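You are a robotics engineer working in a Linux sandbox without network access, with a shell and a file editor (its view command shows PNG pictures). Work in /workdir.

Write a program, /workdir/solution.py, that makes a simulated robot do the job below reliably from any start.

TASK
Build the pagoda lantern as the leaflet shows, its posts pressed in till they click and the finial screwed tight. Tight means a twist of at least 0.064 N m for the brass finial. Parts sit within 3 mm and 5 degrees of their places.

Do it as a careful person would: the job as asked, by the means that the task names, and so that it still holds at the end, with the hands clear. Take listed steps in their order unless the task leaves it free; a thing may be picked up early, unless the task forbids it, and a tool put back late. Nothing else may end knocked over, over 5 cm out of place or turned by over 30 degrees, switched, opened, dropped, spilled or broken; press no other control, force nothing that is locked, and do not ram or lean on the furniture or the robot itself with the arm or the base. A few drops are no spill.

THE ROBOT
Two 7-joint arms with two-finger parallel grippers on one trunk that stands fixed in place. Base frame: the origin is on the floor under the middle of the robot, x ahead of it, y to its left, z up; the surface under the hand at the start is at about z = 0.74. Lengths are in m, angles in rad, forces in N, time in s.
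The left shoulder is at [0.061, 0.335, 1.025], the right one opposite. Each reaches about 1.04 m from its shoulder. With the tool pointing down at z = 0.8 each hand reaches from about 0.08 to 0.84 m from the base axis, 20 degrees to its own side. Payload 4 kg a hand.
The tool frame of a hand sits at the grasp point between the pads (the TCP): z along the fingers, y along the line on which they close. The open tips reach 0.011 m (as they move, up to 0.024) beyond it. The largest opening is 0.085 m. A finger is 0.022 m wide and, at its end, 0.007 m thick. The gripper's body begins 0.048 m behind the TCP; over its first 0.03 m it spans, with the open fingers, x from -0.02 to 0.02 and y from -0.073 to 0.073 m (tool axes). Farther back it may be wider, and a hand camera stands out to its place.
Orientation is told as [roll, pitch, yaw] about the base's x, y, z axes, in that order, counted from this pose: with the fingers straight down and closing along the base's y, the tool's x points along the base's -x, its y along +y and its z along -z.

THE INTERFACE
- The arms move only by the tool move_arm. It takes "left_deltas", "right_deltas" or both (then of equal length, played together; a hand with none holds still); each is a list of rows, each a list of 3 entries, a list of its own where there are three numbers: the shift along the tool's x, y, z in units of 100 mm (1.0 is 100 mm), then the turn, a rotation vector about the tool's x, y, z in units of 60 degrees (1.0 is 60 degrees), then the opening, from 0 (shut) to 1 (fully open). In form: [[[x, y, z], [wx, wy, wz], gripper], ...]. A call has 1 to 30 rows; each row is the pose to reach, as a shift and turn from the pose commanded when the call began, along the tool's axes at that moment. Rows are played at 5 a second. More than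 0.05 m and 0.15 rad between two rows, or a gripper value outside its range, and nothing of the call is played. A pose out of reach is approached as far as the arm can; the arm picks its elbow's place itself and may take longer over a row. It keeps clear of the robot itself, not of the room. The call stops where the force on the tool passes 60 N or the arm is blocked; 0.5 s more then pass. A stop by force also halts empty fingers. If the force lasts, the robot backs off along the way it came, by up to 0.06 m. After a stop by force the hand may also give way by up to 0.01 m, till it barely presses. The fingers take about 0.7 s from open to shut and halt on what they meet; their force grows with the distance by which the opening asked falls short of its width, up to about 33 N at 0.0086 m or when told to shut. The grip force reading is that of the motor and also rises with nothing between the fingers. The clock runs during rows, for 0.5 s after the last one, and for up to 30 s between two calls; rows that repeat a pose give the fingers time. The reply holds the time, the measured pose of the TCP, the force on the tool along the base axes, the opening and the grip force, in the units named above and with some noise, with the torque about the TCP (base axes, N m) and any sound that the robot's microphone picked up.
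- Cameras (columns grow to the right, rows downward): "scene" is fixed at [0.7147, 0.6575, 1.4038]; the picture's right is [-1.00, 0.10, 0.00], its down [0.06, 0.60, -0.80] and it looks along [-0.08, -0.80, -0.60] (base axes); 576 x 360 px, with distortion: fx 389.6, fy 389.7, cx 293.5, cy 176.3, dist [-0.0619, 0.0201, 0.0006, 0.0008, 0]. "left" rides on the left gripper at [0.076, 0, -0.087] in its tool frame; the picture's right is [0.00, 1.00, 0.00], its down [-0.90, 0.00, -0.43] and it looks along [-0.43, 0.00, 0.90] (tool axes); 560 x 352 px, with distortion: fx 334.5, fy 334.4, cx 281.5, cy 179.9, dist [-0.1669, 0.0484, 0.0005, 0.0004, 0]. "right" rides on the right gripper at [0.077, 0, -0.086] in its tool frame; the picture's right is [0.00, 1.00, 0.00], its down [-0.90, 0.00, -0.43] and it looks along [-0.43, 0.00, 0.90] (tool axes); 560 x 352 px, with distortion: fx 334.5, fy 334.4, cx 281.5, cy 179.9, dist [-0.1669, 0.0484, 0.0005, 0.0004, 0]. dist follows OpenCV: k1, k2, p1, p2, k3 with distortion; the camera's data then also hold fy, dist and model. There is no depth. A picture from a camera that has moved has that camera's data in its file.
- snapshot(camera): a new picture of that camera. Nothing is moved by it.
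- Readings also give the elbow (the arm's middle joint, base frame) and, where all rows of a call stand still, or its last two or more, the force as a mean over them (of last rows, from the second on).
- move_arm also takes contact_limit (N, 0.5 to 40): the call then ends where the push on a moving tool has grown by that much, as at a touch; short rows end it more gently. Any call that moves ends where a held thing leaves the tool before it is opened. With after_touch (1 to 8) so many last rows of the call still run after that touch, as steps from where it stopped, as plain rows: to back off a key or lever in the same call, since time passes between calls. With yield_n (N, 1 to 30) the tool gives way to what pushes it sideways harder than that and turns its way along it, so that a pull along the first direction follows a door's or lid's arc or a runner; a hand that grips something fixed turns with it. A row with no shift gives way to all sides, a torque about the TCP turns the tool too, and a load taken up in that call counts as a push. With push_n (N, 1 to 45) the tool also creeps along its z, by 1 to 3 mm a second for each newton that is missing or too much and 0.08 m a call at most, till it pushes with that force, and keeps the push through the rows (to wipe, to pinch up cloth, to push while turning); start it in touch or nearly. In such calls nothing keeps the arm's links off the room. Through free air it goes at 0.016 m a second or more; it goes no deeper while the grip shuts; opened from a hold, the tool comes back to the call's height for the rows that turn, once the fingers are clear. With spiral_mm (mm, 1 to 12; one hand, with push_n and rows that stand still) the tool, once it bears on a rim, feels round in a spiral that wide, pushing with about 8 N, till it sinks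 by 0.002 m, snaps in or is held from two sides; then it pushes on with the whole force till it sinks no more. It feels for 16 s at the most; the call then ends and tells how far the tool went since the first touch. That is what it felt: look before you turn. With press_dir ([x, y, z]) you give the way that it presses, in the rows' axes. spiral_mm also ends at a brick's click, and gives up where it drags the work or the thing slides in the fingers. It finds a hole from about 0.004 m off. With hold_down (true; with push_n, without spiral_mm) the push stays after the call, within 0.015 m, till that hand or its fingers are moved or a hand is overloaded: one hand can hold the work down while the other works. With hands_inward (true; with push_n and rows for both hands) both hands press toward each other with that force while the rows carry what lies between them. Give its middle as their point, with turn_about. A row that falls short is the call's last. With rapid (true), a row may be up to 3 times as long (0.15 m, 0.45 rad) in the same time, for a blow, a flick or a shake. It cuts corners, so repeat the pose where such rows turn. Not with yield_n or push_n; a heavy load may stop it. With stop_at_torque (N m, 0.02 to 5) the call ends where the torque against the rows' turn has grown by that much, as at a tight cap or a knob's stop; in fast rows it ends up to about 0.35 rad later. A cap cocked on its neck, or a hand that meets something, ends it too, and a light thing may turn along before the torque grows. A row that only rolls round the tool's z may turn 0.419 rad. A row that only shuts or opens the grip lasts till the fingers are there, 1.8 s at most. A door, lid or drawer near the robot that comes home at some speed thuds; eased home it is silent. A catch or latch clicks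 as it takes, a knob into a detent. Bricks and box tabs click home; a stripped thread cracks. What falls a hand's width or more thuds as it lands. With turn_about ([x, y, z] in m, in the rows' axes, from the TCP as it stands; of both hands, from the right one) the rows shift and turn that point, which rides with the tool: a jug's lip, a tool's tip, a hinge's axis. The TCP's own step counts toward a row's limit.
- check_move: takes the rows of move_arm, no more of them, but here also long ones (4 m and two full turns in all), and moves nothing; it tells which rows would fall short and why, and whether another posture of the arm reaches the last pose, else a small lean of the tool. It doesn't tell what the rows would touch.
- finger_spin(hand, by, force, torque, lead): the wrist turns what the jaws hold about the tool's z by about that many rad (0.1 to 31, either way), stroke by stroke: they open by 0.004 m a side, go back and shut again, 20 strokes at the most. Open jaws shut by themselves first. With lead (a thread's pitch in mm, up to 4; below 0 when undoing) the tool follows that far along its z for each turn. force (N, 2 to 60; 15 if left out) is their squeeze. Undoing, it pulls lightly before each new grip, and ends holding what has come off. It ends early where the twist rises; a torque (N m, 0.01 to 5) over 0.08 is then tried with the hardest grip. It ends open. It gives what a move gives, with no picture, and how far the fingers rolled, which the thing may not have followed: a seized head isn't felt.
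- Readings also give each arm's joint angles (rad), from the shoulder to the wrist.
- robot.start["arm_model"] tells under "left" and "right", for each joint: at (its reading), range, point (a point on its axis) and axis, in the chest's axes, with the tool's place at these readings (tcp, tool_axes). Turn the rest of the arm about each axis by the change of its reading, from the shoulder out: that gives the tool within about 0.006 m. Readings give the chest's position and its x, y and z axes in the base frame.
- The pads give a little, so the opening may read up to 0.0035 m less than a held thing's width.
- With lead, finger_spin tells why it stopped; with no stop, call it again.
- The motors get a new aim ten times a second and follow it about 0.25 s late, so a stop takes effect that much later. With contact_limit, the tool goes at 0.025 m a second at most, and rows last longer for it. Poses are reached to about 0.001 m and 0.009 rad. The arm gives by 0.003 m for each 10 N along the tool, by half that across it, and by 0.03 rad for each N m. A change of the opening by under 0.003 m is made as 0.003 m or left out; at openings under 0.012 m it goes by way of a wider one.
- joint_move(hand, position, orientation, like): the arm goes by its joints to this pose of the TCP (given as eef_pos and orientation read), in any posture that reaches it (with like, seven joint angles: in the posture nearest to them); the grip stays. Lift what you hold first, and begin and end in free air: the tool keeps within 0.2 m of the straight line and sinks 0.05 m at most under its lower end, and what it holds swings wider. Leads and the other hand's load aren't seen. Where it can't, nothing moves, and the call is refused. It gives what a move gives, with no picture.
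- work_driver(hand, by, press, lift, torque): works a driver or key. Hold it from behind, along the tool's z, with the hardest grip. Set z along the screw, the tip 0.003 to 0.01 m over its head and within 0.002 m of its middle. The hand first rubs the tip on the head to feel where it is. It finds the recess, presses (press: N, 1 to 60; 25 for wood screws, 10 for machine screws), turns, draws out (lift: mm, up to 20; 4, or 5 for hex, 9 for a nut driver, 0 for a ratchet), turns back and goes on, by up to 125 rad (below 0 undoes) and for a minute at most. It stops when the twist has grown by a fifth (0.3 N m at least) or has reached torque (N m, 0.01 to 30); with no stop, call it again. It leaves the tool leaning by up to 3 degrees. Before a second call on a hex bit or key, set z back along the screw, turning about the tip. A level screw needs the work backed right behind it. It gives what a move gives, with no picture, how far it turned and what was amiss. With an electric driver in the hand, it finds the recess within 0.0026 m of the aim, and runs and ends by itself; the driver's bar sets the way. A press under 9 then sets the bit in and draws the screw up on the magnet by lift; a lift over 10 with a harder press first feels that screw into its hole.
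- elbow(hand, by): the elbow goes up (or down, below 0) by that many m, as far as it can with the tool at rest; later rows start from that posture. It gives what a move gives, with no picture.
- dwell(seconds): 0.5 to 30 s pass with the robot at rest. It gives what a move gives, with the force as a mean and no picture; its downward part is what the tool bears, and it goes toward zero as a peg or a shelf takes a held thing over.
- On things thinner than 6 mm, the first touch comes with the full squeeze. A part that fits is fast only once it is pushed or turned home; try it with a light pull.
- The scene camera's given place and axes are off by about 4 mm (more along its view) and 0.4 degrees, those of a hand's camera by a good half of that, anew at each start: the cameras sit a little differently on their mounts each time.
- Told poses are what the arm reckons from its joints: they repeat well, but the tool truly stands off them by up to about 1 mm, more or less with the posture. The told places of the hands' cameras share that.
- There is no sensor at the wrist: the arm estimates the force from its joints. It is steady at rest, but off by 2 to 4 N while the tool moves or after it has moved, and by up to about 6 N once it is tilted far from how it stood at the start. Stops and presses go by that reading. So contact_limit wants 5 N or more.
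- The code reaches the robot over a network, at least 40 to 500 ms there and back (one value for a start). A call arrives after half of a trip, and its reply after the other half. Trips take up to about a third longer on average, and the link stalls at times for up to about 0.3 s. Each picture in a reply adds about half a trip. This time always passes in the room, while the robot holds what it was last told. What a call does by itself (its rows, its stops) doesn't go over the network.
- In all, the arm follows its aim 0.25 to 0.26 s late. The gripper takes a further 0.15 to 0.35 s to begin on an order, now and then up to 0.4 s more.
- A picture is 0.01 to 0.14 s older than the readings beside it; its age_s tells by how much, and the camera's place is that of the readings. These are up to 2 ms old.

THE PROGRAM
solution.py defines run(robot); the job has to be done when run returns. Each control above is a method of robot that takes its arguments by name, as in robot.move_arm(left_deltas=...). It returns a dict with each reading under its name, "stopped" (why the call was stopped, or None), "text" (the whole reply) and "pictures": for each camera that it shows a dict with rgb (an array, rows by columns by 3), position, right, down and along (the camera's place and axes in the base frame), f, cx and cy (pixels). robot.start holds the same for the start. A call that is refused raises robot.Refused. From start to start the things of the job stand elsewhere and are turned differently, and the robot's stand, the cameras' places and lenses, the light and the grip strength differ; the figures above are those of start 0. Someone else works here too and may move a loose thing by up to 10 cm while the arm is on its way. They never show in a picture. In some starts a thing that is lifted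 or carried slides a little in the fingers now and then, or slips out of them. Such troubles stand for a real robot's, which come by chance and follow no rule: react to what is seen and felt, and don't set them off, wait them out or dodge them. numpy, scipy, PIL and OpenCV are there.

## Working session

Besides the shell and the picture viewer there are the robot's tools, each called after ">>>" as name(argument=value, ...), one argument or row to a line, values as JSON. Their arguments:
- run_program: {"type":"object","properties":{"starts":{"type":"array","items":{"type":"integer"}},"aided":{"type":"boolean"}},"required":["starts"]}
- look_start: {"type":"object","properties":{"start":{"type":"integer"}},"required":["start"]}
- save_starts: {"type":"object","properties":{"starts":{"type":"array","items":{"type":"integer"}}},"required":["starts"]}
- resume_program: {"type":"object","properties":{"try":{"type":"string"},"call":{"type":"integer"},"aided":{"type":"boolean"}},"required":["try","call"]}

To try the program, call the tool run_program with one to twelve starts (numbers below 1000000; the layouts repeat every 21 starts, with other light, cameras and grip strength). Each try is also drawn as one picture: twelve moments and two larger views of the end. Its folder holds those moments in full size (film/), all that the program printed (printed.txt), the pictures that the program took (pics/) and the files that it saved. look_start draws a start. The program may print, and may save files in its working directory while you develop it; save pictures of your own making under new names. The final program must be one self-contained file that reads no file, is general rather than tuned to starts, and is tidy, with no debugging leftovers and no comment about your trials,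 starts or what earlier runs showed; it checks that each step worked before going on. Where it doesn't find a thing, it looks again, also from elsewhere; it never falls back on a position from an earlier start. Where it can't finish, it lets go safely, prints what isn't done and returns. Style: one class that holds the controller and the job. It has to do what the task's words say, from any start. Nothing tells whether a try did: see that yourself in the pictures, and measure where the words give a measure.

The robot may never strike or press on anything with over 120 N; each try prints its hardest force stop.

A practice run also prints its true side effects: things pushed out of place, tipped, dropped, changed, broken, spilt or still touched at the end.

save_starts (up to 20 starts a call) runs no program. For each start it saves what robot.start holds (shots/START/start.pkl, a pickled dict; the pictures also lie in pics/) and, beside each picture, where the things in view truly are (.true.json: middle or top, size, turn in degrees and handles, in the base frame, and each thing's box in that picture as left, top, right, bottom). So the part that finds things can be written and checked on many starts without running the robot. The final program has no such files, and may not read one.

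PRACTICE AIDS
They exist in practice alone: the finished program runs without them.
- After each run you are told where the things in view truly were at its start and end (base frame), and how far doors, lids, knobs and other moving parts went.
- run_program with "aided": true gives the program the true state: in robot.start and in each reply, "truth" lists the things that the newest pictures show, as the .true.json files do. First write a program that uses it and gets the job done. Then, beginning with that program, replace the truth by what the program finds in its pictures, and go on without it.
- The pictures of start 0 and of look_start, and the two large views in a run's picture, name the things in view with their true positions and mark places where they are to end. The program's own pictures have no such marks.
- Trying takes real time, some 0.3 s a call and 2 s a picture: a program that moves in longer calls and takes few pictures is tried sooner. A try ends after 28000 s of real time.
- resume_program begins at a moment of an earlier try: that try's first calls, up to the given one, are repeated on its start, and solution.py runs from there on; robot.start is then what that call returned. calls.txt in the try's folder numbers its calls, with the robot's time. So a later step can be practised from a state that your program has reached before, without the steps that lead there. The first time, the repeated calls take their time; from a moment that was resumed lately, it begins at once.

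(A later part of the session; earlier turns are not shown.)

```bash
cd /workdir; cat src/a_head.py src/a2_shapes.py src/b_arm.py
```

```text
"""Builds the pagoda lantern: four posts, the votive, four panes, the roof and the finial.

Poses are 4 x 4 matrices in the base frame. A thing's own frame lies in the middle of its
foot, with z up its axis. Lengths are in m, angles in rad, forces in N.
"""
import re
from copy import deepcopy
from types import SimpleNamespace as Record

import cv2
import numpy as np
from scipy.ndimage import binary_dilation, binary_opening, distance_transform_edt, gaussian_filter1d, label, maximum_filter
from scipy.spatial import ConvexHull
from scipy.spatial.transform import Rotation

HANDS = ("left", "right")
UP = np.array([0.0, 0.0, 1.0])
TABLE = 0.74

# The arm and the gripper.
UPPER_ARM, FOREARM, WRIST, REACH = 0.4208, 0.3143, 0.3095, 0.724
FULL_OPENING, PAD = 0.085, 0.011
FLIP = np.diag([1.0, -1.0, -1.0, 1.0])

# The map of the table: its corner, the size of a cell, the number of cells, and every other cell's place.
MAP_CORNER, CELL, MAP_SIZE = np.array([0.3, -0.7]), 0.002, (400, 700)
MAP_POINTS = np.dstack([MAP_CORNER + CELL * np.dstack(np.indices(MAP_SIZE)), np.zeros(MAP_SIZE)])[::2, ::2]

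# The room that each thing takes, as boxes (half length, half width, bottom, top).
BOXES = {
    "plinth": [(0.072, 0.072, 0.0, 0.024), (0.026, 0.026, 0.024, 0.033)],
    "post": [(0.008, 0.008, 0.0, 0.117)],
    "votive": [(0.02, 0.02, 0.0, 0.06)],
    "pane": [(0.0455, 0.0015, 0.0, 0.094)],
    "roof": [(0.081, 0.081, 0.0, 0.03), (0.048, 0.048, 0.03, 0.046), (0.028, 0.028, 0.046, 0.06),
             (0.016, 0.016, 0.06, 0.08), (0.003, 0.003, 0.08, 0.089)],
    "finial": [(0.0135, 0.0135, 0.0, 0.04)],
    "post block": [(0.055, 0.055, 0.0, 0.022)],
    "pane block": [(0.055, 0.095, 0.0, 0.026)],
}

# How each part is held: its width and the jaws' gap around it, the height of the grip on it, how far the
# fingertips reach past that, their least height over its foot, the number of ways round, the greatest lean.
GRIPS = {
    "plinth": Record(width=0.052, gap=0.07, height=0.03, depth=PAD, floor=0.0255, ways=24, lean=0.31),
    "post": Record(width=0.016, gap=0.032, height=0.099, depth=PAD, floor=0.003, ways=4, lean=1.05),
    "votive": Record(width=0.04, gap=0.054, height=0.05, depth=PAD, floor=0.003, ways=24, lean=1.05),
    "pane": Record(width=0.003, gap=0.018, height=0.077, depth=PAD, floor=0.003, ways=2, lean=0.85),
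    "roof": Record(width=0.032, gap=0.052, height=0.07, depth=PAD, floor=0.0605, ways=4, lean=0.75),
    "finial": Record(width=0.027, gap=0.044, height=0.022, depth=0.016, floor=0.0025, ways=36, lean=1.05),
}

# The parts in the leaflet's order: how far above its seat each enters, how far short of it it may be let go,
# and the push with which it feels for the way in.
PARTS = {
    "post": Record(entry=0.011, short=0.004, push=12),
    "votive": Record(entry=0.009, short=0.004, push=8),
    "pane": Record(entry=0.105, short=0.04, push=6),
    "roof": Record(entry=0.01, short=0.004, push=8),
    "finial": Record(entry=0.003, short=0.002, push=8),
}
STUD_HEIGHT, THREAD_LENGTH, THREAD_PITCH = 0.086, 0.006, 0.001
TIGHT = 0.13  # N m: twice the twist that is asked for
SLIDE = 0.01  # room for a carried part to slide down in the fingers
SCATTER = 0.17  # how far from the hand a part that slips out may come to rest
STOPOVER = 3.0  # the cost of putting a part down on its way
PATIENCE = 7  # the number of setbacks over one part after which the job is given up

# How freely a fit may shift and turn a thing on the table, in a holder, in the hand or fallen, and a camera.
ON_TABLE = np.array([0.003, 0.003, 0.0, 0.0, 0.0, 0.1])
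IN_PLACE = np.array([0.001, 0.001, 0.0, 0.0, 0.0, 0.02])
SLIDING = np.array([0.001, 0.001, 0.005, 0.0, 0.0, 0.02])
ANYHOW = np.array([0.005, 0.005, 0.005, 0.05, 0.05, 0.05])
ON_MOUNT = np.array([0.002, 0.002, 0.003, 0.004, 0.004, 0.004])


class Setback(Exception):
    """Something went otherwise than planned, so the table has to be looked over anew."""


def pose(x=0.0, y=0.0, z=0.0, yaw=0.0, lean=0.0, side=0.0):
    """The pose, or an array of poses, at a point and turned by yaw, then lean, then side."""
    x, y, z, yaw, lean, side = np.broadcast_arrays(x, y, z, yaw, lean, side)
    turns = Rotation.from_euler("ZYX", np.stack([yaw, -lean, side], -1).reshape(-1, 3))
    result = np.tile(np.eye(4), x.shape + (1, 1))
    result[..., :3, :3] = turns.as_matrix().reshape(x.shape + (3, 3))
    result[..., :3, 3] = np.stack([x, y, z], -1)
    return result


def tool(*numbers, **named):
    """A pose of the tool: fingers down, the camera on the side of yaw, the fingers leaning there."""
    return pose(*numbers, **named) @ FLIP


def tool_numbers(tools, near=0.0):
    """The inverse of tool(), with the yaw that lies nearest to the given one."""
    yaw = near + wrap(np.arctan2(tools[..., 1, 0], tools[..., 0, 0]) - near)
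    lean = np.arcsin(np.clip(tools[..., 2, 0], -1, 1))
    side = np.arctan2(-tools[..., 2, 1], -tools[..., 2, 2])
    return np.concatenate([tools[..., :3, 3], np.stack([yaw, lean, side], -1)], -1)


def wrap(angle):
    return (angle + np.pi) % (2 * np.pi) - np.pi


def unit(vectors):
    return vectors / (np.linalg.norm(vectors, axis=-1, keepdims=True) + 1e-12)


def raised(poses, by):
    return pose(z=by) @ poses


def placed(poses, points):
    """Points given in the frame of a pose, or of each pose, in the base frame."""
    return points @ np.swapaxes(poses[..., :3, :3], -1, -2) + poses[..., None, :3, 3]


def distance(first, second):
    return np.linalg.norm(first[..., :3, 3] - second[..., :3, 3], axis=-1)


def yaw_of(frame):
    return np.arctan2(frame[1, 0], frame[0, 0])


def upright(frame):
    return frame[2, 2] > 0.9


def look_up(table_map, points):
    cells = np.clip(np.round((points[..., :2] - MAP_CORNER) / CELL).astype(int), 0, np.array(MAP_SIZE) - 1)
    return table_map[cells[..., 0], cells[..., 1]]


def box_points(box, count=2):
    length, width, bottom, top = box
    steps = np.linspace(-1, 1, count)
    return np.array([(length * a, width * b, (bottom + top + (top - bottom) * c) / 2)
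                     for a in steps for b in steps for c in steps])


def middle(thing):
    return placed(thing.pose, box_points(BOXES[thing.kind][0])).mean(0)


def fingertip(opening):
    """How far the fingertips reach beyond the TCP."""
    return np.sqrt(0.0575 ** 2 - (opening / 2 - 0.0057) ** 2) - 0.033


def hand_points(opening):
    """Points on the fingers, and on the rest of the hand, in the tool frame."""
    half, tip = opening / 2, fingertip(opening)
    outline = [(0, 0, 11), (7, 0, 11), (0, 8, 11), (8, 8, 11), (0, 16, 11), (10, 16, 11),
               (0, 26, 11), (12, 26, 11), (0, 37, 11), (8, 40, 19), (15, 42, 19), (24, 44, 13),
               (32, 51, 13), (36, 60, 10), (6, 52, 19), (18, 54, 19)]
    fingers = [(a * width / 1e3, b * (half + out / 1e3), tip - back / 1e3)
               for out, back, width in outline for a in (-1, 0, 1) for b in (-1, 1)]
    body = [(x, y, -0.048) for x in (-0.02, 0, 0.02) for y in np.linspace(-1, 1, 9) * (half + 0.04)]
    body += [(x, y, z) for x in (-0.02, 0.02) for y in np.linspace(-0.066, 0.066, 9) for z in (-0.062, -0.08)]
    body += [(x, y, -0.087 + 0.47 * (x - 0.076)) for x in np.linspace(0.04, 0.1, 5) for y in (-0.021, 0, 0.021)]
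    body += [(x, y, z) for x, z in ((0.108, -0.1), (-0.045, -0.1), (-0.068, -0.1), (-0.068, -0.12),
                                    (-0.068, -0.14)) for y in (-0.024, -0.008, 0.008, 0.024)]
    body += [(0.09, y, z) for y in np.linspace(-0.045, 0.045, 5) for z in (-0.15, -0.19)]
    body += [(0.046 * np.cos(a), 0.046 * np.sin(a), z) for a in np.arange(10) * np.pi / 5
             for z in np.linspace(-0.095, -0.35, 11)]
    return np.array(fingers), np.array(body)


def stances(kind):
    """The ways in which a thing can stand or lie on the table."""
    lying = {"post": (0.0079, np.pi / 2, 0.06), "votive": (0.02, np.pi / 2, 0.03), "finial": (0.0135, 1.47, 0.022)}
    if kind not in lying:
        return [pose(z=TABLE)]
    height, tilt, centre = lying[kind]
    return [pose(z=TABLE), pose(z=TABLE + height, lean=tilt) @ pose(z=-centre)]


def kit():
    """The things of the job, as yet unplaced, with the posts and the panes in their blocks."""
    def thing(kind, x=0.0, y=0.0, z=0.0, holder=None):
        return Record(kind=kind, pose=pose(x, y, TABLE + z), holder=holder, home=False, short=0.0, last_held=None)

    posts, panes = thing("post block"), thing("pane block")
    return [thing("plinth"), thing("roof"), posts, panes, thing("votive"), thing("finial"),
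            *(thing("post", x, y, 0.01, posts) for x in (-0.03, 0.03) for y in (-0.03, 0.03)),
            *(thing("pane", 0.0, y, 0.006, panes) for y in (-0.075, -0.025, 0.025, 0.075))]


def seats(kind):
    """Where parts of a kind belong, in the plinth's frame: a list of places, each in every way round."""
    quarters = np.arange(4) * np.pi / 2
    if kind == "post":
        return [pose(yaw=turn) @ pose(0.05, 0.05, 0.013, quarters) for turn in quarters]
    if kind == "pane":
        return [pose(yaw=turn) @ pose(0.0, 0.05, 0.024, quarters[::2]) for turn in quarters]
    if kind == "roof":
        return [pose(z=0.119, yaw=quarters)]
    height = 0.024 if kind == "votive" else 0.119 + STUD_HEIGHT
    return [pose(z=height, yaw=np.arange(12) * np.pi / 6)]

def solid(colour, points, sharp=True):
    """A convex piece of a thing; its outline is fitted to pictures if it is sharp."""
    hull = ConvexHull(points)
    return Record(colour=colour, points=np.array(points)[hull.vertices], sharp=sharp,
                  planes=np.unique(hull.equations.round(7), axis=0))


def slab(length, width, bottom, top, x=0.0, y=0.0):
    """The corners of a box that is given in mm."""
    return (box_points((length, width, bottom, top)) + (x, y, 0)) / 1e3


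def lathed(*profile, sides=32):
    """Points on a turned shape whose radii and heights are given in mm."""
    angles = np.arange(sides) * 2 * np.pi / sides
    return np.array([(radius * np.cos(a), radius * np.sin(a), z) for radius, z in profile for a in angles]) / 1e3


def rods(radius, *path):
    """Straight pieces of a round rod along a level or sloping path that is given in mm."""
    pieces = []
    for start, end in zip(np.array(path[:-1]), np.array(path[1:])):
        x, y, z = end - start
        frame = pose(*start / 1e3, np.arctan2(y, x), np.arctan2(z, np.hypot(x, y)) - np.pi / 2)
        pieces.append(placed(frame, lathed((radius, 0), (radius, np.linalg.norm(end - start)), sides=12)))
    return pieces


def fourfold(colour, *pieces):
    return [solid(colour, placed(pose(yaw=turn * np.pi / 2), points)) for points in pieces for turn in range(4)]


SHAPES = {
    "plinth": [solid("brass", slab(72, 72, 0, 6)), solid("blue", slab(68, 68, 6, 24)),
               solid("brass", lathed((26, 24), (26, 33))), solid("blue", lathed((21, 32), (21, 33.02)), False),
               *fourfold("hole", slab(5.9, 5.9, 23, 24.02, 50, 50))],
    "post": [solid("blue", slab(4, 4, 11, 117)), solid("blue", slab(5, 5, 0, 11)),
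             *fourfold("blue", np.vstack([slab(2.8, 2.8, 12, 111, 5.05, 5.05), slab(1.8, 1.8, 117, 117, 6.05, 6.05)]))],
    "votive": [solid("pink", lathed((20, 0), (20, 57.8), (18.3, 59.5)))],
    "pane": [solid("white", np.vstack([slab(45.5, 1.6, 3.5, 90.5), slab(42, 1.6, 0, 94)]))],
    "roof": [solid("blue", np.vstack([slab(80, 80, 6, 14), slab(48, 48, 24, 24)]), False),
             solid("blue", np.vstack([slab(48, 48, 24, 24), slab(16, 16, 54, 54)]), False),
             solid("blue", slab(16, 16, 54, 80), False), solid("brass", lathed((2.9, 80), (2.9, 88), sides=12)),
             *fourfold("brass", *rods(1.5, (17, 17, 57.5), (32, 32, 41), (48, 48, 29), (64, 64, 24), (78, 78, 27)))],
    "finial": [solid("brass", lathed((11.9, 0), (11.9, 3), (8, 5.6), sides=20)),
               solid("brass", lathed((8, 3), (8, 14), sides=20)),
               solid("brass", lathed((8.3, 11), (10.5, 14), (12.5, 18), (13.3, 22), (12.7, 26), (10.2, 31), (5.8, 36),
                                     (0.9, 40), sides=24))],
    "post block": [solid("wood", slab(54.9, 54.9, 0, 22)), *fourfold("hole", slab(6, 6, 21, 22.02, 30, 30))],
    "pane block": [solid("wood", slab(54.9, 94.9, 0, 26)),
                   *[solid("hole", slab(46.5, 1.8, 25, 26.02, 0, y)) for y in (-75, -25, 25, 75)]],
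}


def hand_shape(opening):
    """The fingers as the hand's own camera sees them, in the tool frame."""
    half, tip = opening * 500, fingertip(opening) * 1e3
    pieces = ([(-0.5, -0.5, 11.5), (8, -0.5, 11.5), (-0.5, 38, 11.5), (14, 38, 11.5), (13, 22, 11.5)],
              [(5, 36, 20), (5, 58, 20), (20, 58, 20), (20, 36, 20)],
              [(14, 36, 14), (14, 60, 14), (30, 40, 14), (62 - half / 2, 66, 14), (62 - half / 2, 85, 14)])
    return [solid("hand", np.array([(a * width, side * (half + out), tip - back) for out, back, width in piece
                                    for a in (-1, 1)]) / 1e3) for piece in pieces for side in (-1, 1)]


def cast(origin, rays, bodies):
    """What each ray meets first among bodies (pose, solids): the body's number, its colour and the distance."""
    owner, colour = np.full(len(rays), -1), np.full(len(rays), "", "U5")
    depth = np.full(len(rays), np.inf)
    for number, (frame, solids) in enumerate(bodies):
        start, along = (origin - frame[:3, 3]) @ frame[:3, :3], rays @ frame[:3, :3]
        for piece in solids:
            rate = along @ piece.planes[:, :3].T + 1e-12
            reach = -(start @ piece.planes[:, :3].T + piece.planes[:, 3]) / rate
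            enter, leave = np.where(rate < 0, reach, 0).max(1), np.where(rate < 0, np.inf, reach).min(1)
            hit = enter < np.minimum(leave, depth)
            owner[hit], colour[hit], depth[hit] = number, piece.colour, enter[hit]
    return owner, colour, depth


def told_camera(picture):
    frame = pose(*picture["position"])
    frame[:3, :3] = Rotation.from_matrix(np.transpose([picture[axis] for axis in ("right", "down", "along")])).as_matrix()
    return frame


def project(view, camera, points):
    """The pixels at which a camera sees points."""
    local = (points - camera[:3, 3]) @ camera[:3, :3]
    x, y = np.moveaxis(np.clip(local[..., :2] / np.maximum(local[..., 2:], 1e-3), -1.5, 1.5), -1, 0)
    k1, k2, p1, p2, k3 = view.distortion
    r = x * x + y * y
    scale = 1 + r * (k1 + r * (k2 + r * k3))
    bent = x * scale + 2 * p1 * x * y + p2 * (r + 2 * x * x), y * scale + p1 * (r + 2 * y * y) + 2 * p2 * x * y
    return np.stack(bent, -1) * view.lens.diagonal()[:2] + view.lens[:2, 2]


def rays_through(view, camera, pixels):
    flat = cv2.undistortPointsIter(pixels.reshape(-1, 1, 2).astype(float), view.lens, view.distortion, None, None,
                                   (cv2.TERM_CRITERIA_COUNT, 12, 0)).reshape(-1, 2)
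    return unit(np.column_stack([flat, np.ones(len(flat))])) @ camera[:3, :3].T


def nudge(numbers):
    """The pose of a small shift and a small rotation vector."""
    result = pose(*numbers[:3])
    result[:3, :3] = Rotation.from_rotvec(numbers[3:]).as_matrix()
    return result


COLOURS = {"blue": (-0.35, 0.17, 0.08, 1.5), "brass": (0.06, 0.5, -2.0, -0.38), "wood": (0.13, 0.3, -0.42, -0.15),
           "pink": (0.09, 0.45, -0.06, 0.15), "table": (-0.06, 0.06, -0.07, 0.07)}


def likeness(colours, name):
    """How far colours are that of a material, from 0 to 1; holes and white count against the rest of their row."""
    if name in ("hole", "white"):
        level = np.log(colours[..., 2 if name == "white" else 1] + 8)
        return np.clip(2 * (level - level.mean(-1, keepdims=True)) * (1 if name == "white" else -1) + 0.5, -1, 2)
    red, green, blue = np.moveaxis(np.log(colours + 8), -1, 0)
    least_red, most_red, least_blue, most_blue = COLOURS[name]
    inside = np.min([red - green - least_red, most_red - red + green,
                     blue - green - least_blue, most_blue - blue + green], 0)
    return np.clip(0.5 + inside / 0.06, 0, 1)


class LanternBuilder:
    """The controller of both arms, and the job."""

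    def __init__(self, robot):
        self.robot = robot
        self.reading = robot.start
        chest, axes = np.array(robot.start["chest position"]), np.array(robot.start["chest axes"])
        self.shoulder = {hand: chest + robot.start["arm_model"][hand]["point"][1] @ axes for hand in HANDS}
        self.aim = {hand: self.measured(hand) for hand in HANDS}
        self.opening = {hand: FULL_OPENING for hand in HANDS}
        self.rig, self.mount, self.balance = {}, {}, {}
        self.held = None
        self.clicked = False
        self.things = kit()
        self.plinth = self.things[0]
        self.clutter = np.full(MAP_SIZE, TABLE + 0.13, np.float32)
        self.bare = None

    # ---------------------------------------------------------------- moving the arms

    def call(self, control, **arguments):
        """Uses a control of the robot, keeps its readings and tells whether it was stopped."""
        self.reading = {**self.reading, **getattr(self.robot, control)(**arguments)}
        self.clicked |= bool(re.search("heard:.*(snap|click)", self.reading["text"]))
        return bool(self.reading["stopped"])

    def measured(self, hand):
        roll, pitch, yaw = self.reading[hand + "_orientation"]
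        return pose(*self.reading[hand + "_eef_pos"], yaw, -pitch, roll) @ tool(yaw=np.pi)

    def bearing(self, hand, frame):
        x, y = frame[:2, 3] - self.shoulder[hand][:2]
        return np.arctan2(y, x)

    def nearest_hand(self, thing):
        return min(HANDS, key=lambda hand: np.linalg.norm(thing.pose[:3, 3] - self.shoulder[hand]))

    def line(self, hand, start, end, step=0.04, turn_step=0.135):
        """Poses from start to end, turning the way round that keeps the wrist off its stop."""
        first, last = (tool_numbers(frame, self.bearing(hand, frame)) for frame in (start, end))
        change = last - first
        turn = np.hypot(change[3], np.linalg.norm(change[4:])) + 0.5 * min(abs(change[3]), abs(change[5]))
        count = int(max(np.linalg.norm(change[:3]) / step, turn / turn_step)) + 1
        return tool(*(first + change * np.linspace(0, 1, count + 1)[1:, None]).T)

    def play(self, hand, poses, **options):
        """Moves through the poses and tells whether it was stopped on the way."""
        for first in range(0, len(poses), 20):
            part = np.array(poses[first:first + 20])
            rows = [[(10 * step[:3, 3]).tolist(),
                     (Rotation.from_matrix(step[:3, :3]).as_rotvec() * 3 / np.pi).tolist(),
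                     self.opening[hand] / FULL_OPENING] for step in np.linalg.inv(self.aim[hand]) @ part]
            stopped = self.call("move_arm", **{hand + "_deltas": rows}, **options)
            stopped = stopped or "out of reach" in self.reading["text"]
            self.aim[hand] = self.measured(hand) if stopped or "push_n" in options else part[-1]
            self.check_hold()
            if stopped:
                return True
        return False

    def check_hold(self):
        """Makes sure that a held thing is still there; one that isn't is first looked for where it came from."""
        held = self.held
        if held and self.reading[held.hand + "_opening"] < 0.35 * GRIPS[held.thing.kind].width:
            held.thing.last_held = self.measured(held.hand)[:2, 3]
            held.thing.pose, held.thing.holder, self.held = held.origin, held.holder, None
            raise Setback(f"the {held.thing.kind} slipped out of the fingers")

    def trim(self, hand, share):
        """In free air, takes a share of the tool's error for a slip in the reckoning of its aim."""
        aim = tool_numbers(self.aim[hand])
        self.aim[hand] = tool(*(aim + share * (tool_numbers(self.measured(hand), aim[3]) - aim)))

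    def fly(self, hand, poses):
        """Moves through poses that lie in free air."""
        if self.play(hand, poses):
            raise Setback(f"the {hand} hand was stopped on its way")
        self.trim(hand, 0.6)

    def move(self, hand, target, step=0.025):
        self.fly(hand, self.line(hand, self.aim[hand], target, step))

    def feel(self, hand, target, limit=6.0, step=0.004):
        """Moves straight until it touches something, and tells whether it did."""
        return self.play(hand, self.line(hand, self.aim[hand], target, step), contact_limit=limit)

    def push(self, hand, force, rows, **options):
        down = (-self.aim[hand][2, :3]).tolist()
        self.play(hand, [self.aim[hand]] * rows, push_n=force, press_dir=down, **options)

    def jaws(self, hand, opening):
        """Sets the jaws, waits for them and tells the width between them."""
        if opening != self.opening[hand]:
            self.opening[hand] = opening
            self.play(hand, [self.aim[hand]] * 3)
        return self.reading[hand + "_opening"]

    def swing(self, hand, target):
        """Goes by the joints into a posture with the elbow up and the wrist in mid range."""
        angles = Rotation.from_matrix((target @ tool(yaw=np.pi))[:3, :3]).as_euler("xyz")
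        self.call("joint_move", hand=hand, position=target[:3, 3].tolist(), orientation=angles.tolist(),
                  like=[0.0, 0.5, -0.2, 1.5, 0.1, 1.0, 0.0])
        self.aim[hand] = self.measured(hand)

    def rest_pose(self, hand):
        return tool(0.5, 1.35 * self.shoulder[hand][1], 1.03, 0.0, 0.2)

    def rest(self, hand):
        if distance(self.aim[hand], self.rest_pose(hand)) > 0.05:
            self.fly(hand, self.route(hand, self.aim[hand], self.rest_pose(hand), self.things))

    def twisted(self, hand):
        """Whether the elbow has drifted far out or the wrist has turned over."""
        angles = self.reading[hand + "_joint angles"]
        return abs(angles[2]) > 1.45 or abs(angles[4]) > 1.9 or angles[5] < -0.05

    def unwind(self, hand):
        high = raised(self.rest_pose(hand), 0.1)
        self.play(hand, self.line(hand, self.aim[hand], raised(self.aim[hand], high[2, 3] - self.aim[hand][2, 3])))
        self.swing(hand, high)

    def travel(self, hand, target, opening=None):
        """Goes over everything on the table to the target, or as near above it as is clear, and sets the jaws."""
        self.rest(HANDS[hand == "left"])
        others = [thing for thing in self.things if not (self.held and thing is self.held.thing)]
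        for _ in range(2):
            if self.twisted(hand):
                self.unwind(hand)
            self.fly(hand, self.route(hand, self.aim[hand], target, others, self.held, opening))
            if not self.twisted(hand):
                break
        if opening is not None:
            self.jaws(hand, opening)
```

```bash
cd /workdir; cat src/c_plan.py
```

```text
    # ---------------------------------------------------------------- planning

    def strain(self, hand, tools, least_bend=0.2):
        """How awkward each pose of the tool is for an arm; infinite where it is out of reach."""
        x, y, z, point = np.moveaxis(tools[..., :3, :], -1, 0)
        span = point - WRIST * z - self.shoulder[hand]
        reach, along = np.linalg.norm(span, axis=-1), unit(span)
        down = unit(along * along[..., 2:] - UP)
        cosine = np.clip((FOREARM ** 2 + reach ** 2 - UPPER_ARM ** 2) / (2 * FOREARM * reach), -1, 1)[..., None]
        forearm = cosine * along + np.sqrt(1 - cosine ** 2) * down
        bend = np.arccos(np.clip((forearm * z).sum(-1), -1, 1))
        roll = np.arctan2((forearm * y).sum(-1), (forearm * x).sum(-1))
        level = np.cross(along, down)
        twist = np.arctan2((z * level).sum(-1), (z * np.cross(level, forearm)).sum(-1))
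        lean, side = np.arcsin(np.clip(x[..., 2], -1, 1)), np.arcsin(np.clip(y[..., 2], -1, 1))
        cost = ((np.maximum(reach - 0.68, 0) / 0.04) ** 2 + (roll / 2.2) ** 2 + (twist / 1.5) ** 2
                + (np.maximum(0.8 - bend, 0) / 0.4) ** 2 + ((lean - 0.2) / 0.5) ** 2 + (side / 0.1) ** 2)
        possible = ((reach < REACH) & (reach > 0.32) & (bend > least_bend) & (bend < 1.92) & (abs(roll) < 2.6)
                    & (abs(twist) < 1.9) & (z[..., 2] < -0.45) & (lean > -0.66) & (abs(side) < 0.2))
        return np.where(possible, cost, np.inf)

    def heights(self, things):
        """The map of how high things stand on the table."""
        heights = self.clutter.copy()
        solids = [placed(thing.pose, box_points(box)) for thing in things for box in BOXES[thing.kind]]
        for corners in sorted(solids, key=lambda corners: corners[:, 2].max()):
            cells = np.round((corners[:, 1::-1] - MAP_CORNER[::-1]) / CELL * 16).astype(np.int32)
            cv2.fillConvexPoly(heights, cv2.convexHull(cells), float(corners[:, 2].max()), shift=4)
        return np.maximum(heights, self.clutter)

    @staticmethod
    def padded(heights, margin):
        size = 2 * int(margin / CELL) + 1
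        return cv2.dilate(heights, np.ones((size, size), np.uint8)) + margin

    @staticmethod
    def headroom(tools, points, heights):
        """How far the tool could sink from each pose before one of the points meets the map."""
        spots = placed(tools.astype(np.float32), points.astype(np.float32))
        return (spots[..., 2] - look_up(heights, spots)).min(-1)

    def crowding(self, tools, opening, things):
        """The cost of standing so near to the things; infinite where the hand would touch them."""
        fingers, body = hand_points(opening)
        heights = self.heights(things)
        cost = np.zeros(len(tools))
        for margin, price in ((0.0025, np.inf), (0.005, 2.0), (0.009, 1.0)):
            fine, wide = self.padded(heights, margin), self.padded(heights, margin + 0.004)
            fine[fine < TABLE + margin + 0.001] = TABLE + 0.002
            open_yet = np.flatnonzero(cost == 0)
            for part in np.array_split(open_yet, len(open_yet) // 2000 + 1):
                near = np.minimum(self.headroom(tools[part], fingers, fine), self.headroom(tools[part], body, wide))
                cost[part[near < 0]] = price
        return cost

    def arch(self, hand, start, end, points, heights):
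        """Poses that lead from the start to above the end, no higher than the points need to clear the map."""
        ground = np.concatenate([[start], self.line(hand, start, end, 0.008, 0.045)])
        needed = ground[:, 2, 3] - np.minimum(self.headroom(ground, points, heights), 0)
        ramps = 0.012 * abs(np.subtract.outer(*[np.arange(len(ground))] * 2))
        needed = (needed - ramps).max(1)
        needed = np.minimum(np.maximum.accumulate(needed), np.maximum.accumulate(needed[::-1])[::-1])
        top = raised(ground, needed - ground[:, 2, 3])
        final = raised(end, max(-self.headroom(end, points, heights), 0))
        return np.array([*self.line(hand, start, top[0], 0.02), *top[:-1:3], top[-1],
                         *self.line(hand, top[-1], final, 0.025)])

    def route(self, hand, start, end, things, held=None, opening=None):
        """Poses that lead over all things to above the end, by a detour where the arm needs one."""
        heights = self.padded(self.heights(things), 0.013)
        if held:
            boxes = [placed(np.linalg.inv(held.grip), box_points(box, 5)) for box in BOXES[held.thing.kind]]
            points, heights = np.vstack([*hand_points(GRIPS[held.thing.kind].gap), *boxes]), heights + SLIDE
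        else:
            points = np.vstack(hand_points(self.opening[hand]) + hand_points(opening or self.opening[hand]))
        direct = self.arch(hand, start, end, points, heights)
        if np.isfinite(self.strain(hand, direct)).all():
            return direct
        for share, lean in ((0.5, 0.4), (0.0, 0.4), (1.0, 0.4)):
            between = start + share * (end - start)
            stop = tool(*between[:2, 3], max(start[2, 3], end[2, 3]), self.bearing(hand, between), lean)
            first = self.arch(hand, start, stop, points, heights)
            detour = np.concatenate([first, self.arch(hand, first[-1], end, points, heights)])
            if np.isfinite(self.strain(hand, detour)).all():
                return detour
        return direct

    @staticmethod
    def grips(kind, stance):
        """Poses of the tool that would hold a thing that stands or lies like this, in the thing's frame."""
        rule = GRIPS[kind]
        ways, leans = np.meshgrid(np.arange(rule.ways) * 2 * np.pi / rule.ways, np.arange(-31, 32) / 10)
        tip = fingertip(rule.width)
        tools = stance @ tool(z=rule.height, yaw=ways.ravel(), lean=leans.ravel()) @ pose(z=rule.depth - tip)
        tools = tools[(tools[:, 2, 2] < -np.cos(rule.lean)) & (abs(tools[:, 2, 1]) < 0.2) & (tools[:, 2, 0] > -0.6)]
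        corners = box_points((PAD, rule.gap / 2 + 0.007, tip, tip))
        lowest = placed(tools, corners)[..., 2].min(-1)
        foot = stance[2, 3] if upright(stance) else stance[2] @ (0, 0, rule.height, 1) - rule.width / 2
        return np.linalg.inv(stance) @ raised(tools, np.maximum(foot + rule.floor - lowest, 0))

    def handling(self, kind, poses, grips, things):
        """The cost of holding a thing among other things, for each hand, pose of the thing and grip."""
        tools = poses[:, None] @ grips
        cost = np.array([self.strain(hand, tools) + self.strain(hand, raised(tools, 0.06)) for hand in HANDS]) / 2
        usable = np.isfinite(cost).any(0)
        cost[:, usable] += self.crowding(tools[usable], GRIPS[kind].gap, things)
        return cost

    def onward(self, kind, poses, goals, later, things):
        """The least cost of moving a thing from each of these poses to a goal, with the goal's later cost."""
        if not len(poses) or not len(goals):
            return np.full(len(poses), np.inf)
        grips = self.grips(kind, poses[0])
        putting = (self.handling(kind, goals, grips, things) + later[:, None]).min(1)
        usable = np.isfinite(putting).any(0)
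        cost = self.handling(kind, poses, grips[usable], things) + putting[:, None, usable]
        return cost.min((0, 2), initial=np.inf)

    def plan(self, choices, goals, things, later=None):
        """The easiest way to take one of the choices to one of the goals, or None."""
        options = []
        for thing in choices:
            others = [other for other in things if other is not thing]
            grips = self.grips(thing.kind, thing.pose)
            taking = self.handling(thing.kind, thing.pose[None], grips, others)
            usable = np.isfinite(taking).any((0, 1))
            grips = grips[usable]
            cost = taking[..., usable] + self.handling(thing.kind, goals, grips, others)
            if later is not None:
                cost += later[:, None]
            for index in np.argsort(cost, axis=None)[:min(60, np.isfinite(cost).sum())]:
                hand, goal, grip = np.unravel_index(index, cost.shape)
                options.append(Record(cost=cost[hand, goal, grip], hand=HANDS[hand], thing=thing, others=others,
                                      goal=goal, grip=grips[grip]))
        for plan in sorted(options, key=lambda option: option.cost):
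            take, put = plan.thing.pose @ plan.grip, goals[plan.goal] @ plan.grip
            if np.isfinite(self.strain(plan.hand, self.route(plan.hand, take, put, plan.others, plan))).all():
                return plan
        return None

    def easiest(self, tools, things=None):
        """The hand, and the pose among these, that suit best for work with shut fingers."""
        crowded = 0.0 if things is None else self.crowding(tools, 0.0, things)
        costs = np.array([self.strain(hand, raised(tools, 0.02)) + crowded for hand in HANDS])
        if not np.isfinite(costs).any():
            raise Setback("a place is out of reach")
        hand, index = np.unravel_index(costs.argmin(), costs.shape)
        return HANDS[hand], tools[index]

    @staticmethod
    def loose(kind, things):
        return [thing for thing in things if thing.kind == kind and not (thing.holder and thing.holder.kind == "plinth")]

    def free_seats(self, kind, things):
        """The seats of a kind that are still empty, in the plinth's frame."""
        plinth = things[0]
        taken = [thing.pose for thing in things if thing.kind == kind and thing.holder is plinth]
        return [seat for seat in seats(kind) if all(distance(plinth.pose @ seat[0], other) > 0.02 for other in taken)]

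    def next_plan(self, parts, things):
        """The way to fill the hardest free seat that one of these like parts can fill at one go, or None."""
        kind, plans = parts[0].kind, []
        choices = [part for part in parts if upright(part.pose) or kind == "post"]
        for seat in self.free_seats(kind, things):
            plan = self.plan(choices, things[0].pose @ seat, things)
            if plan:
                plans.append(Record(**vars(plan), seat=seat[plan.goal]))
        return max(plans, key=lambda plan: plan.cost, default=None)

    def rehearse(self, place):
        """Plans the lantern with its plinth at a place: the hardest step's cost, and all things after it."""
        things, hardest = deepcopy(self.things), 0.0
        things[0].pose = place
        for kind in ("post", "votive", "pane", "roof"):
            for thing in self.loose(kind, things):
                plan = Record(thing=thing, seat=seats(kind)[0][0], cost=0.0)
                if kind in ("post", "pane"):
                    plan = self.next_plan(self.loose(kind, things), things)
                if plan is None:
                    return np.inf, things
                plan.thing.pose, plan.thing.holder, hardest = place @ plan.seat, things[0], max(hardest, plan.cost)
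        return hardest, things

    def plinth_places(self):
        """Clear places near the plinth, those first from which its sides are easiest to reach."""
        plinth = self.plinth
        shifts = [(0.0, 0.0)] + [(r * np.cos(a), r * np.sin(a)) for r in (0.015, 0.03, 0.044, 0.07, 0.1)
                                 for a in np.arange(12) * np.pi / 6]
        moves = np.array([(*shift, turn) for shift in shifts for turn in (0, -0.15, 0.15, -0.3, 0.3, -0.45, 0.45)])
        places = pose(moves[:, 0], moves[:, 1]) @ plinth.pose @ pose(yaw=moves[:, 2])
        size = np.hypot(moves[:, 0], moves[:, 1])
        cost = 15 * size + 10 * (size > 0.045) + abs(moves[:, 2])
        grips = tool(z=GRIPS["pane"].height + 0.13, lean=np.arange(7) / 10)
        cost += np.max([np.min([self.strain(hand, places[:, None, None] @ seat[:, None] @ grips).min((1, 2))
                                for hand in HANDS], 0) for seat in seats("pane")], 0)
        others = self.heights([thing for thing in self.things if thing is not plinth])
        outline = box_points(BOXES["plinth"][0], 15)
        for margin, price in ((0.02, 0.5), (0.006, np.inf)):
            cost[self.headroom(places, outline, self.padded(others, margin)) < -margin - 0.002] += price
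        return places[np.argsort(cost)[:np.isfinite(cost).sum()]]

    def spots(self, things, count=14):
        """Points of the bare table with much room round them, and not far from the robot."""
        free = self.bare & (self.heights(things) <= TABLE)
        room = cv2.distanceTransform(free.astype(np.uint8), cv2.DIST_L2, 5) * CELL
        points = MAP_CORNER + CELL * np.dstack(np.indices(MAP_SIZE))
        far = np.min([np.linalg.norm(points - self.shoulder[hand][:2], axis=-1) for hand in HANDS], 0)
        score = np.where(room > 0.035, np.minimum(room, 0.08) - 0.5 * np.maximum(far - 0.68, 0), -np.inf)
        spots = []
        while len(spots) < count and np.isfinite(score).any():
            spots.append(points[np.unravel_index(score.argmax(), MAP_SIZE)])
            score[np.linalg.norm(points - spots[-1], axis=-1) < 0.03] = -np.inf
        if not spots:
            raise Setback("there is no room on the table")
        return np.array(spots)

    def stopovers(self, thing, goals, others):
        """Poses on the table by way of which a thing can get to the goals among others, and the cost from each."""
        around = others + [other for other in self.things if other is not thing]
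        x, y = self.spots(around).T[:, :, None]
        floor = self.padded(self.heights(around), 0.008)

        def spread(stance):
            poses = (pose(x, y, 0.0, np.arange(16) * np.pi / 8) @ stance).reshape(-1, 4, 4)
            return poses, self.headroom(poses, box_points(BOXES[thing.kind][0], 9), floor) > -0.018

        def usable(poses, clear, cost):
            keep = clear & np.isfinite(cost)
            return poses[keep], cost[keep] + STOPOVER

        poses, cost = goals, np.zeros(len(goals))
        if thing.kind not in ("post", "pane"):
            standing, clear = spread(pose(z=TABLE))
            alike = 16 if GRIPS[thing.kind].ways > 4 else 1
            onward = np.repeat(self.onward(thing.kind, standing[::alike], poses, cost, others), alike)
            poses, cost = usable(standing, clear, onward)
        if not upright(thing.pose):
            lying, clear = spread(stances(thing.kind)[-1])
            lying, further = usable(lying, clear, self.onward(thing.kind, lying, poses, cost, others))
            poses, cost = np.concatenate([poses, lying]), np.concatenate([cost, further])
        return poses[cost > 0], cost[cost > 0]
```

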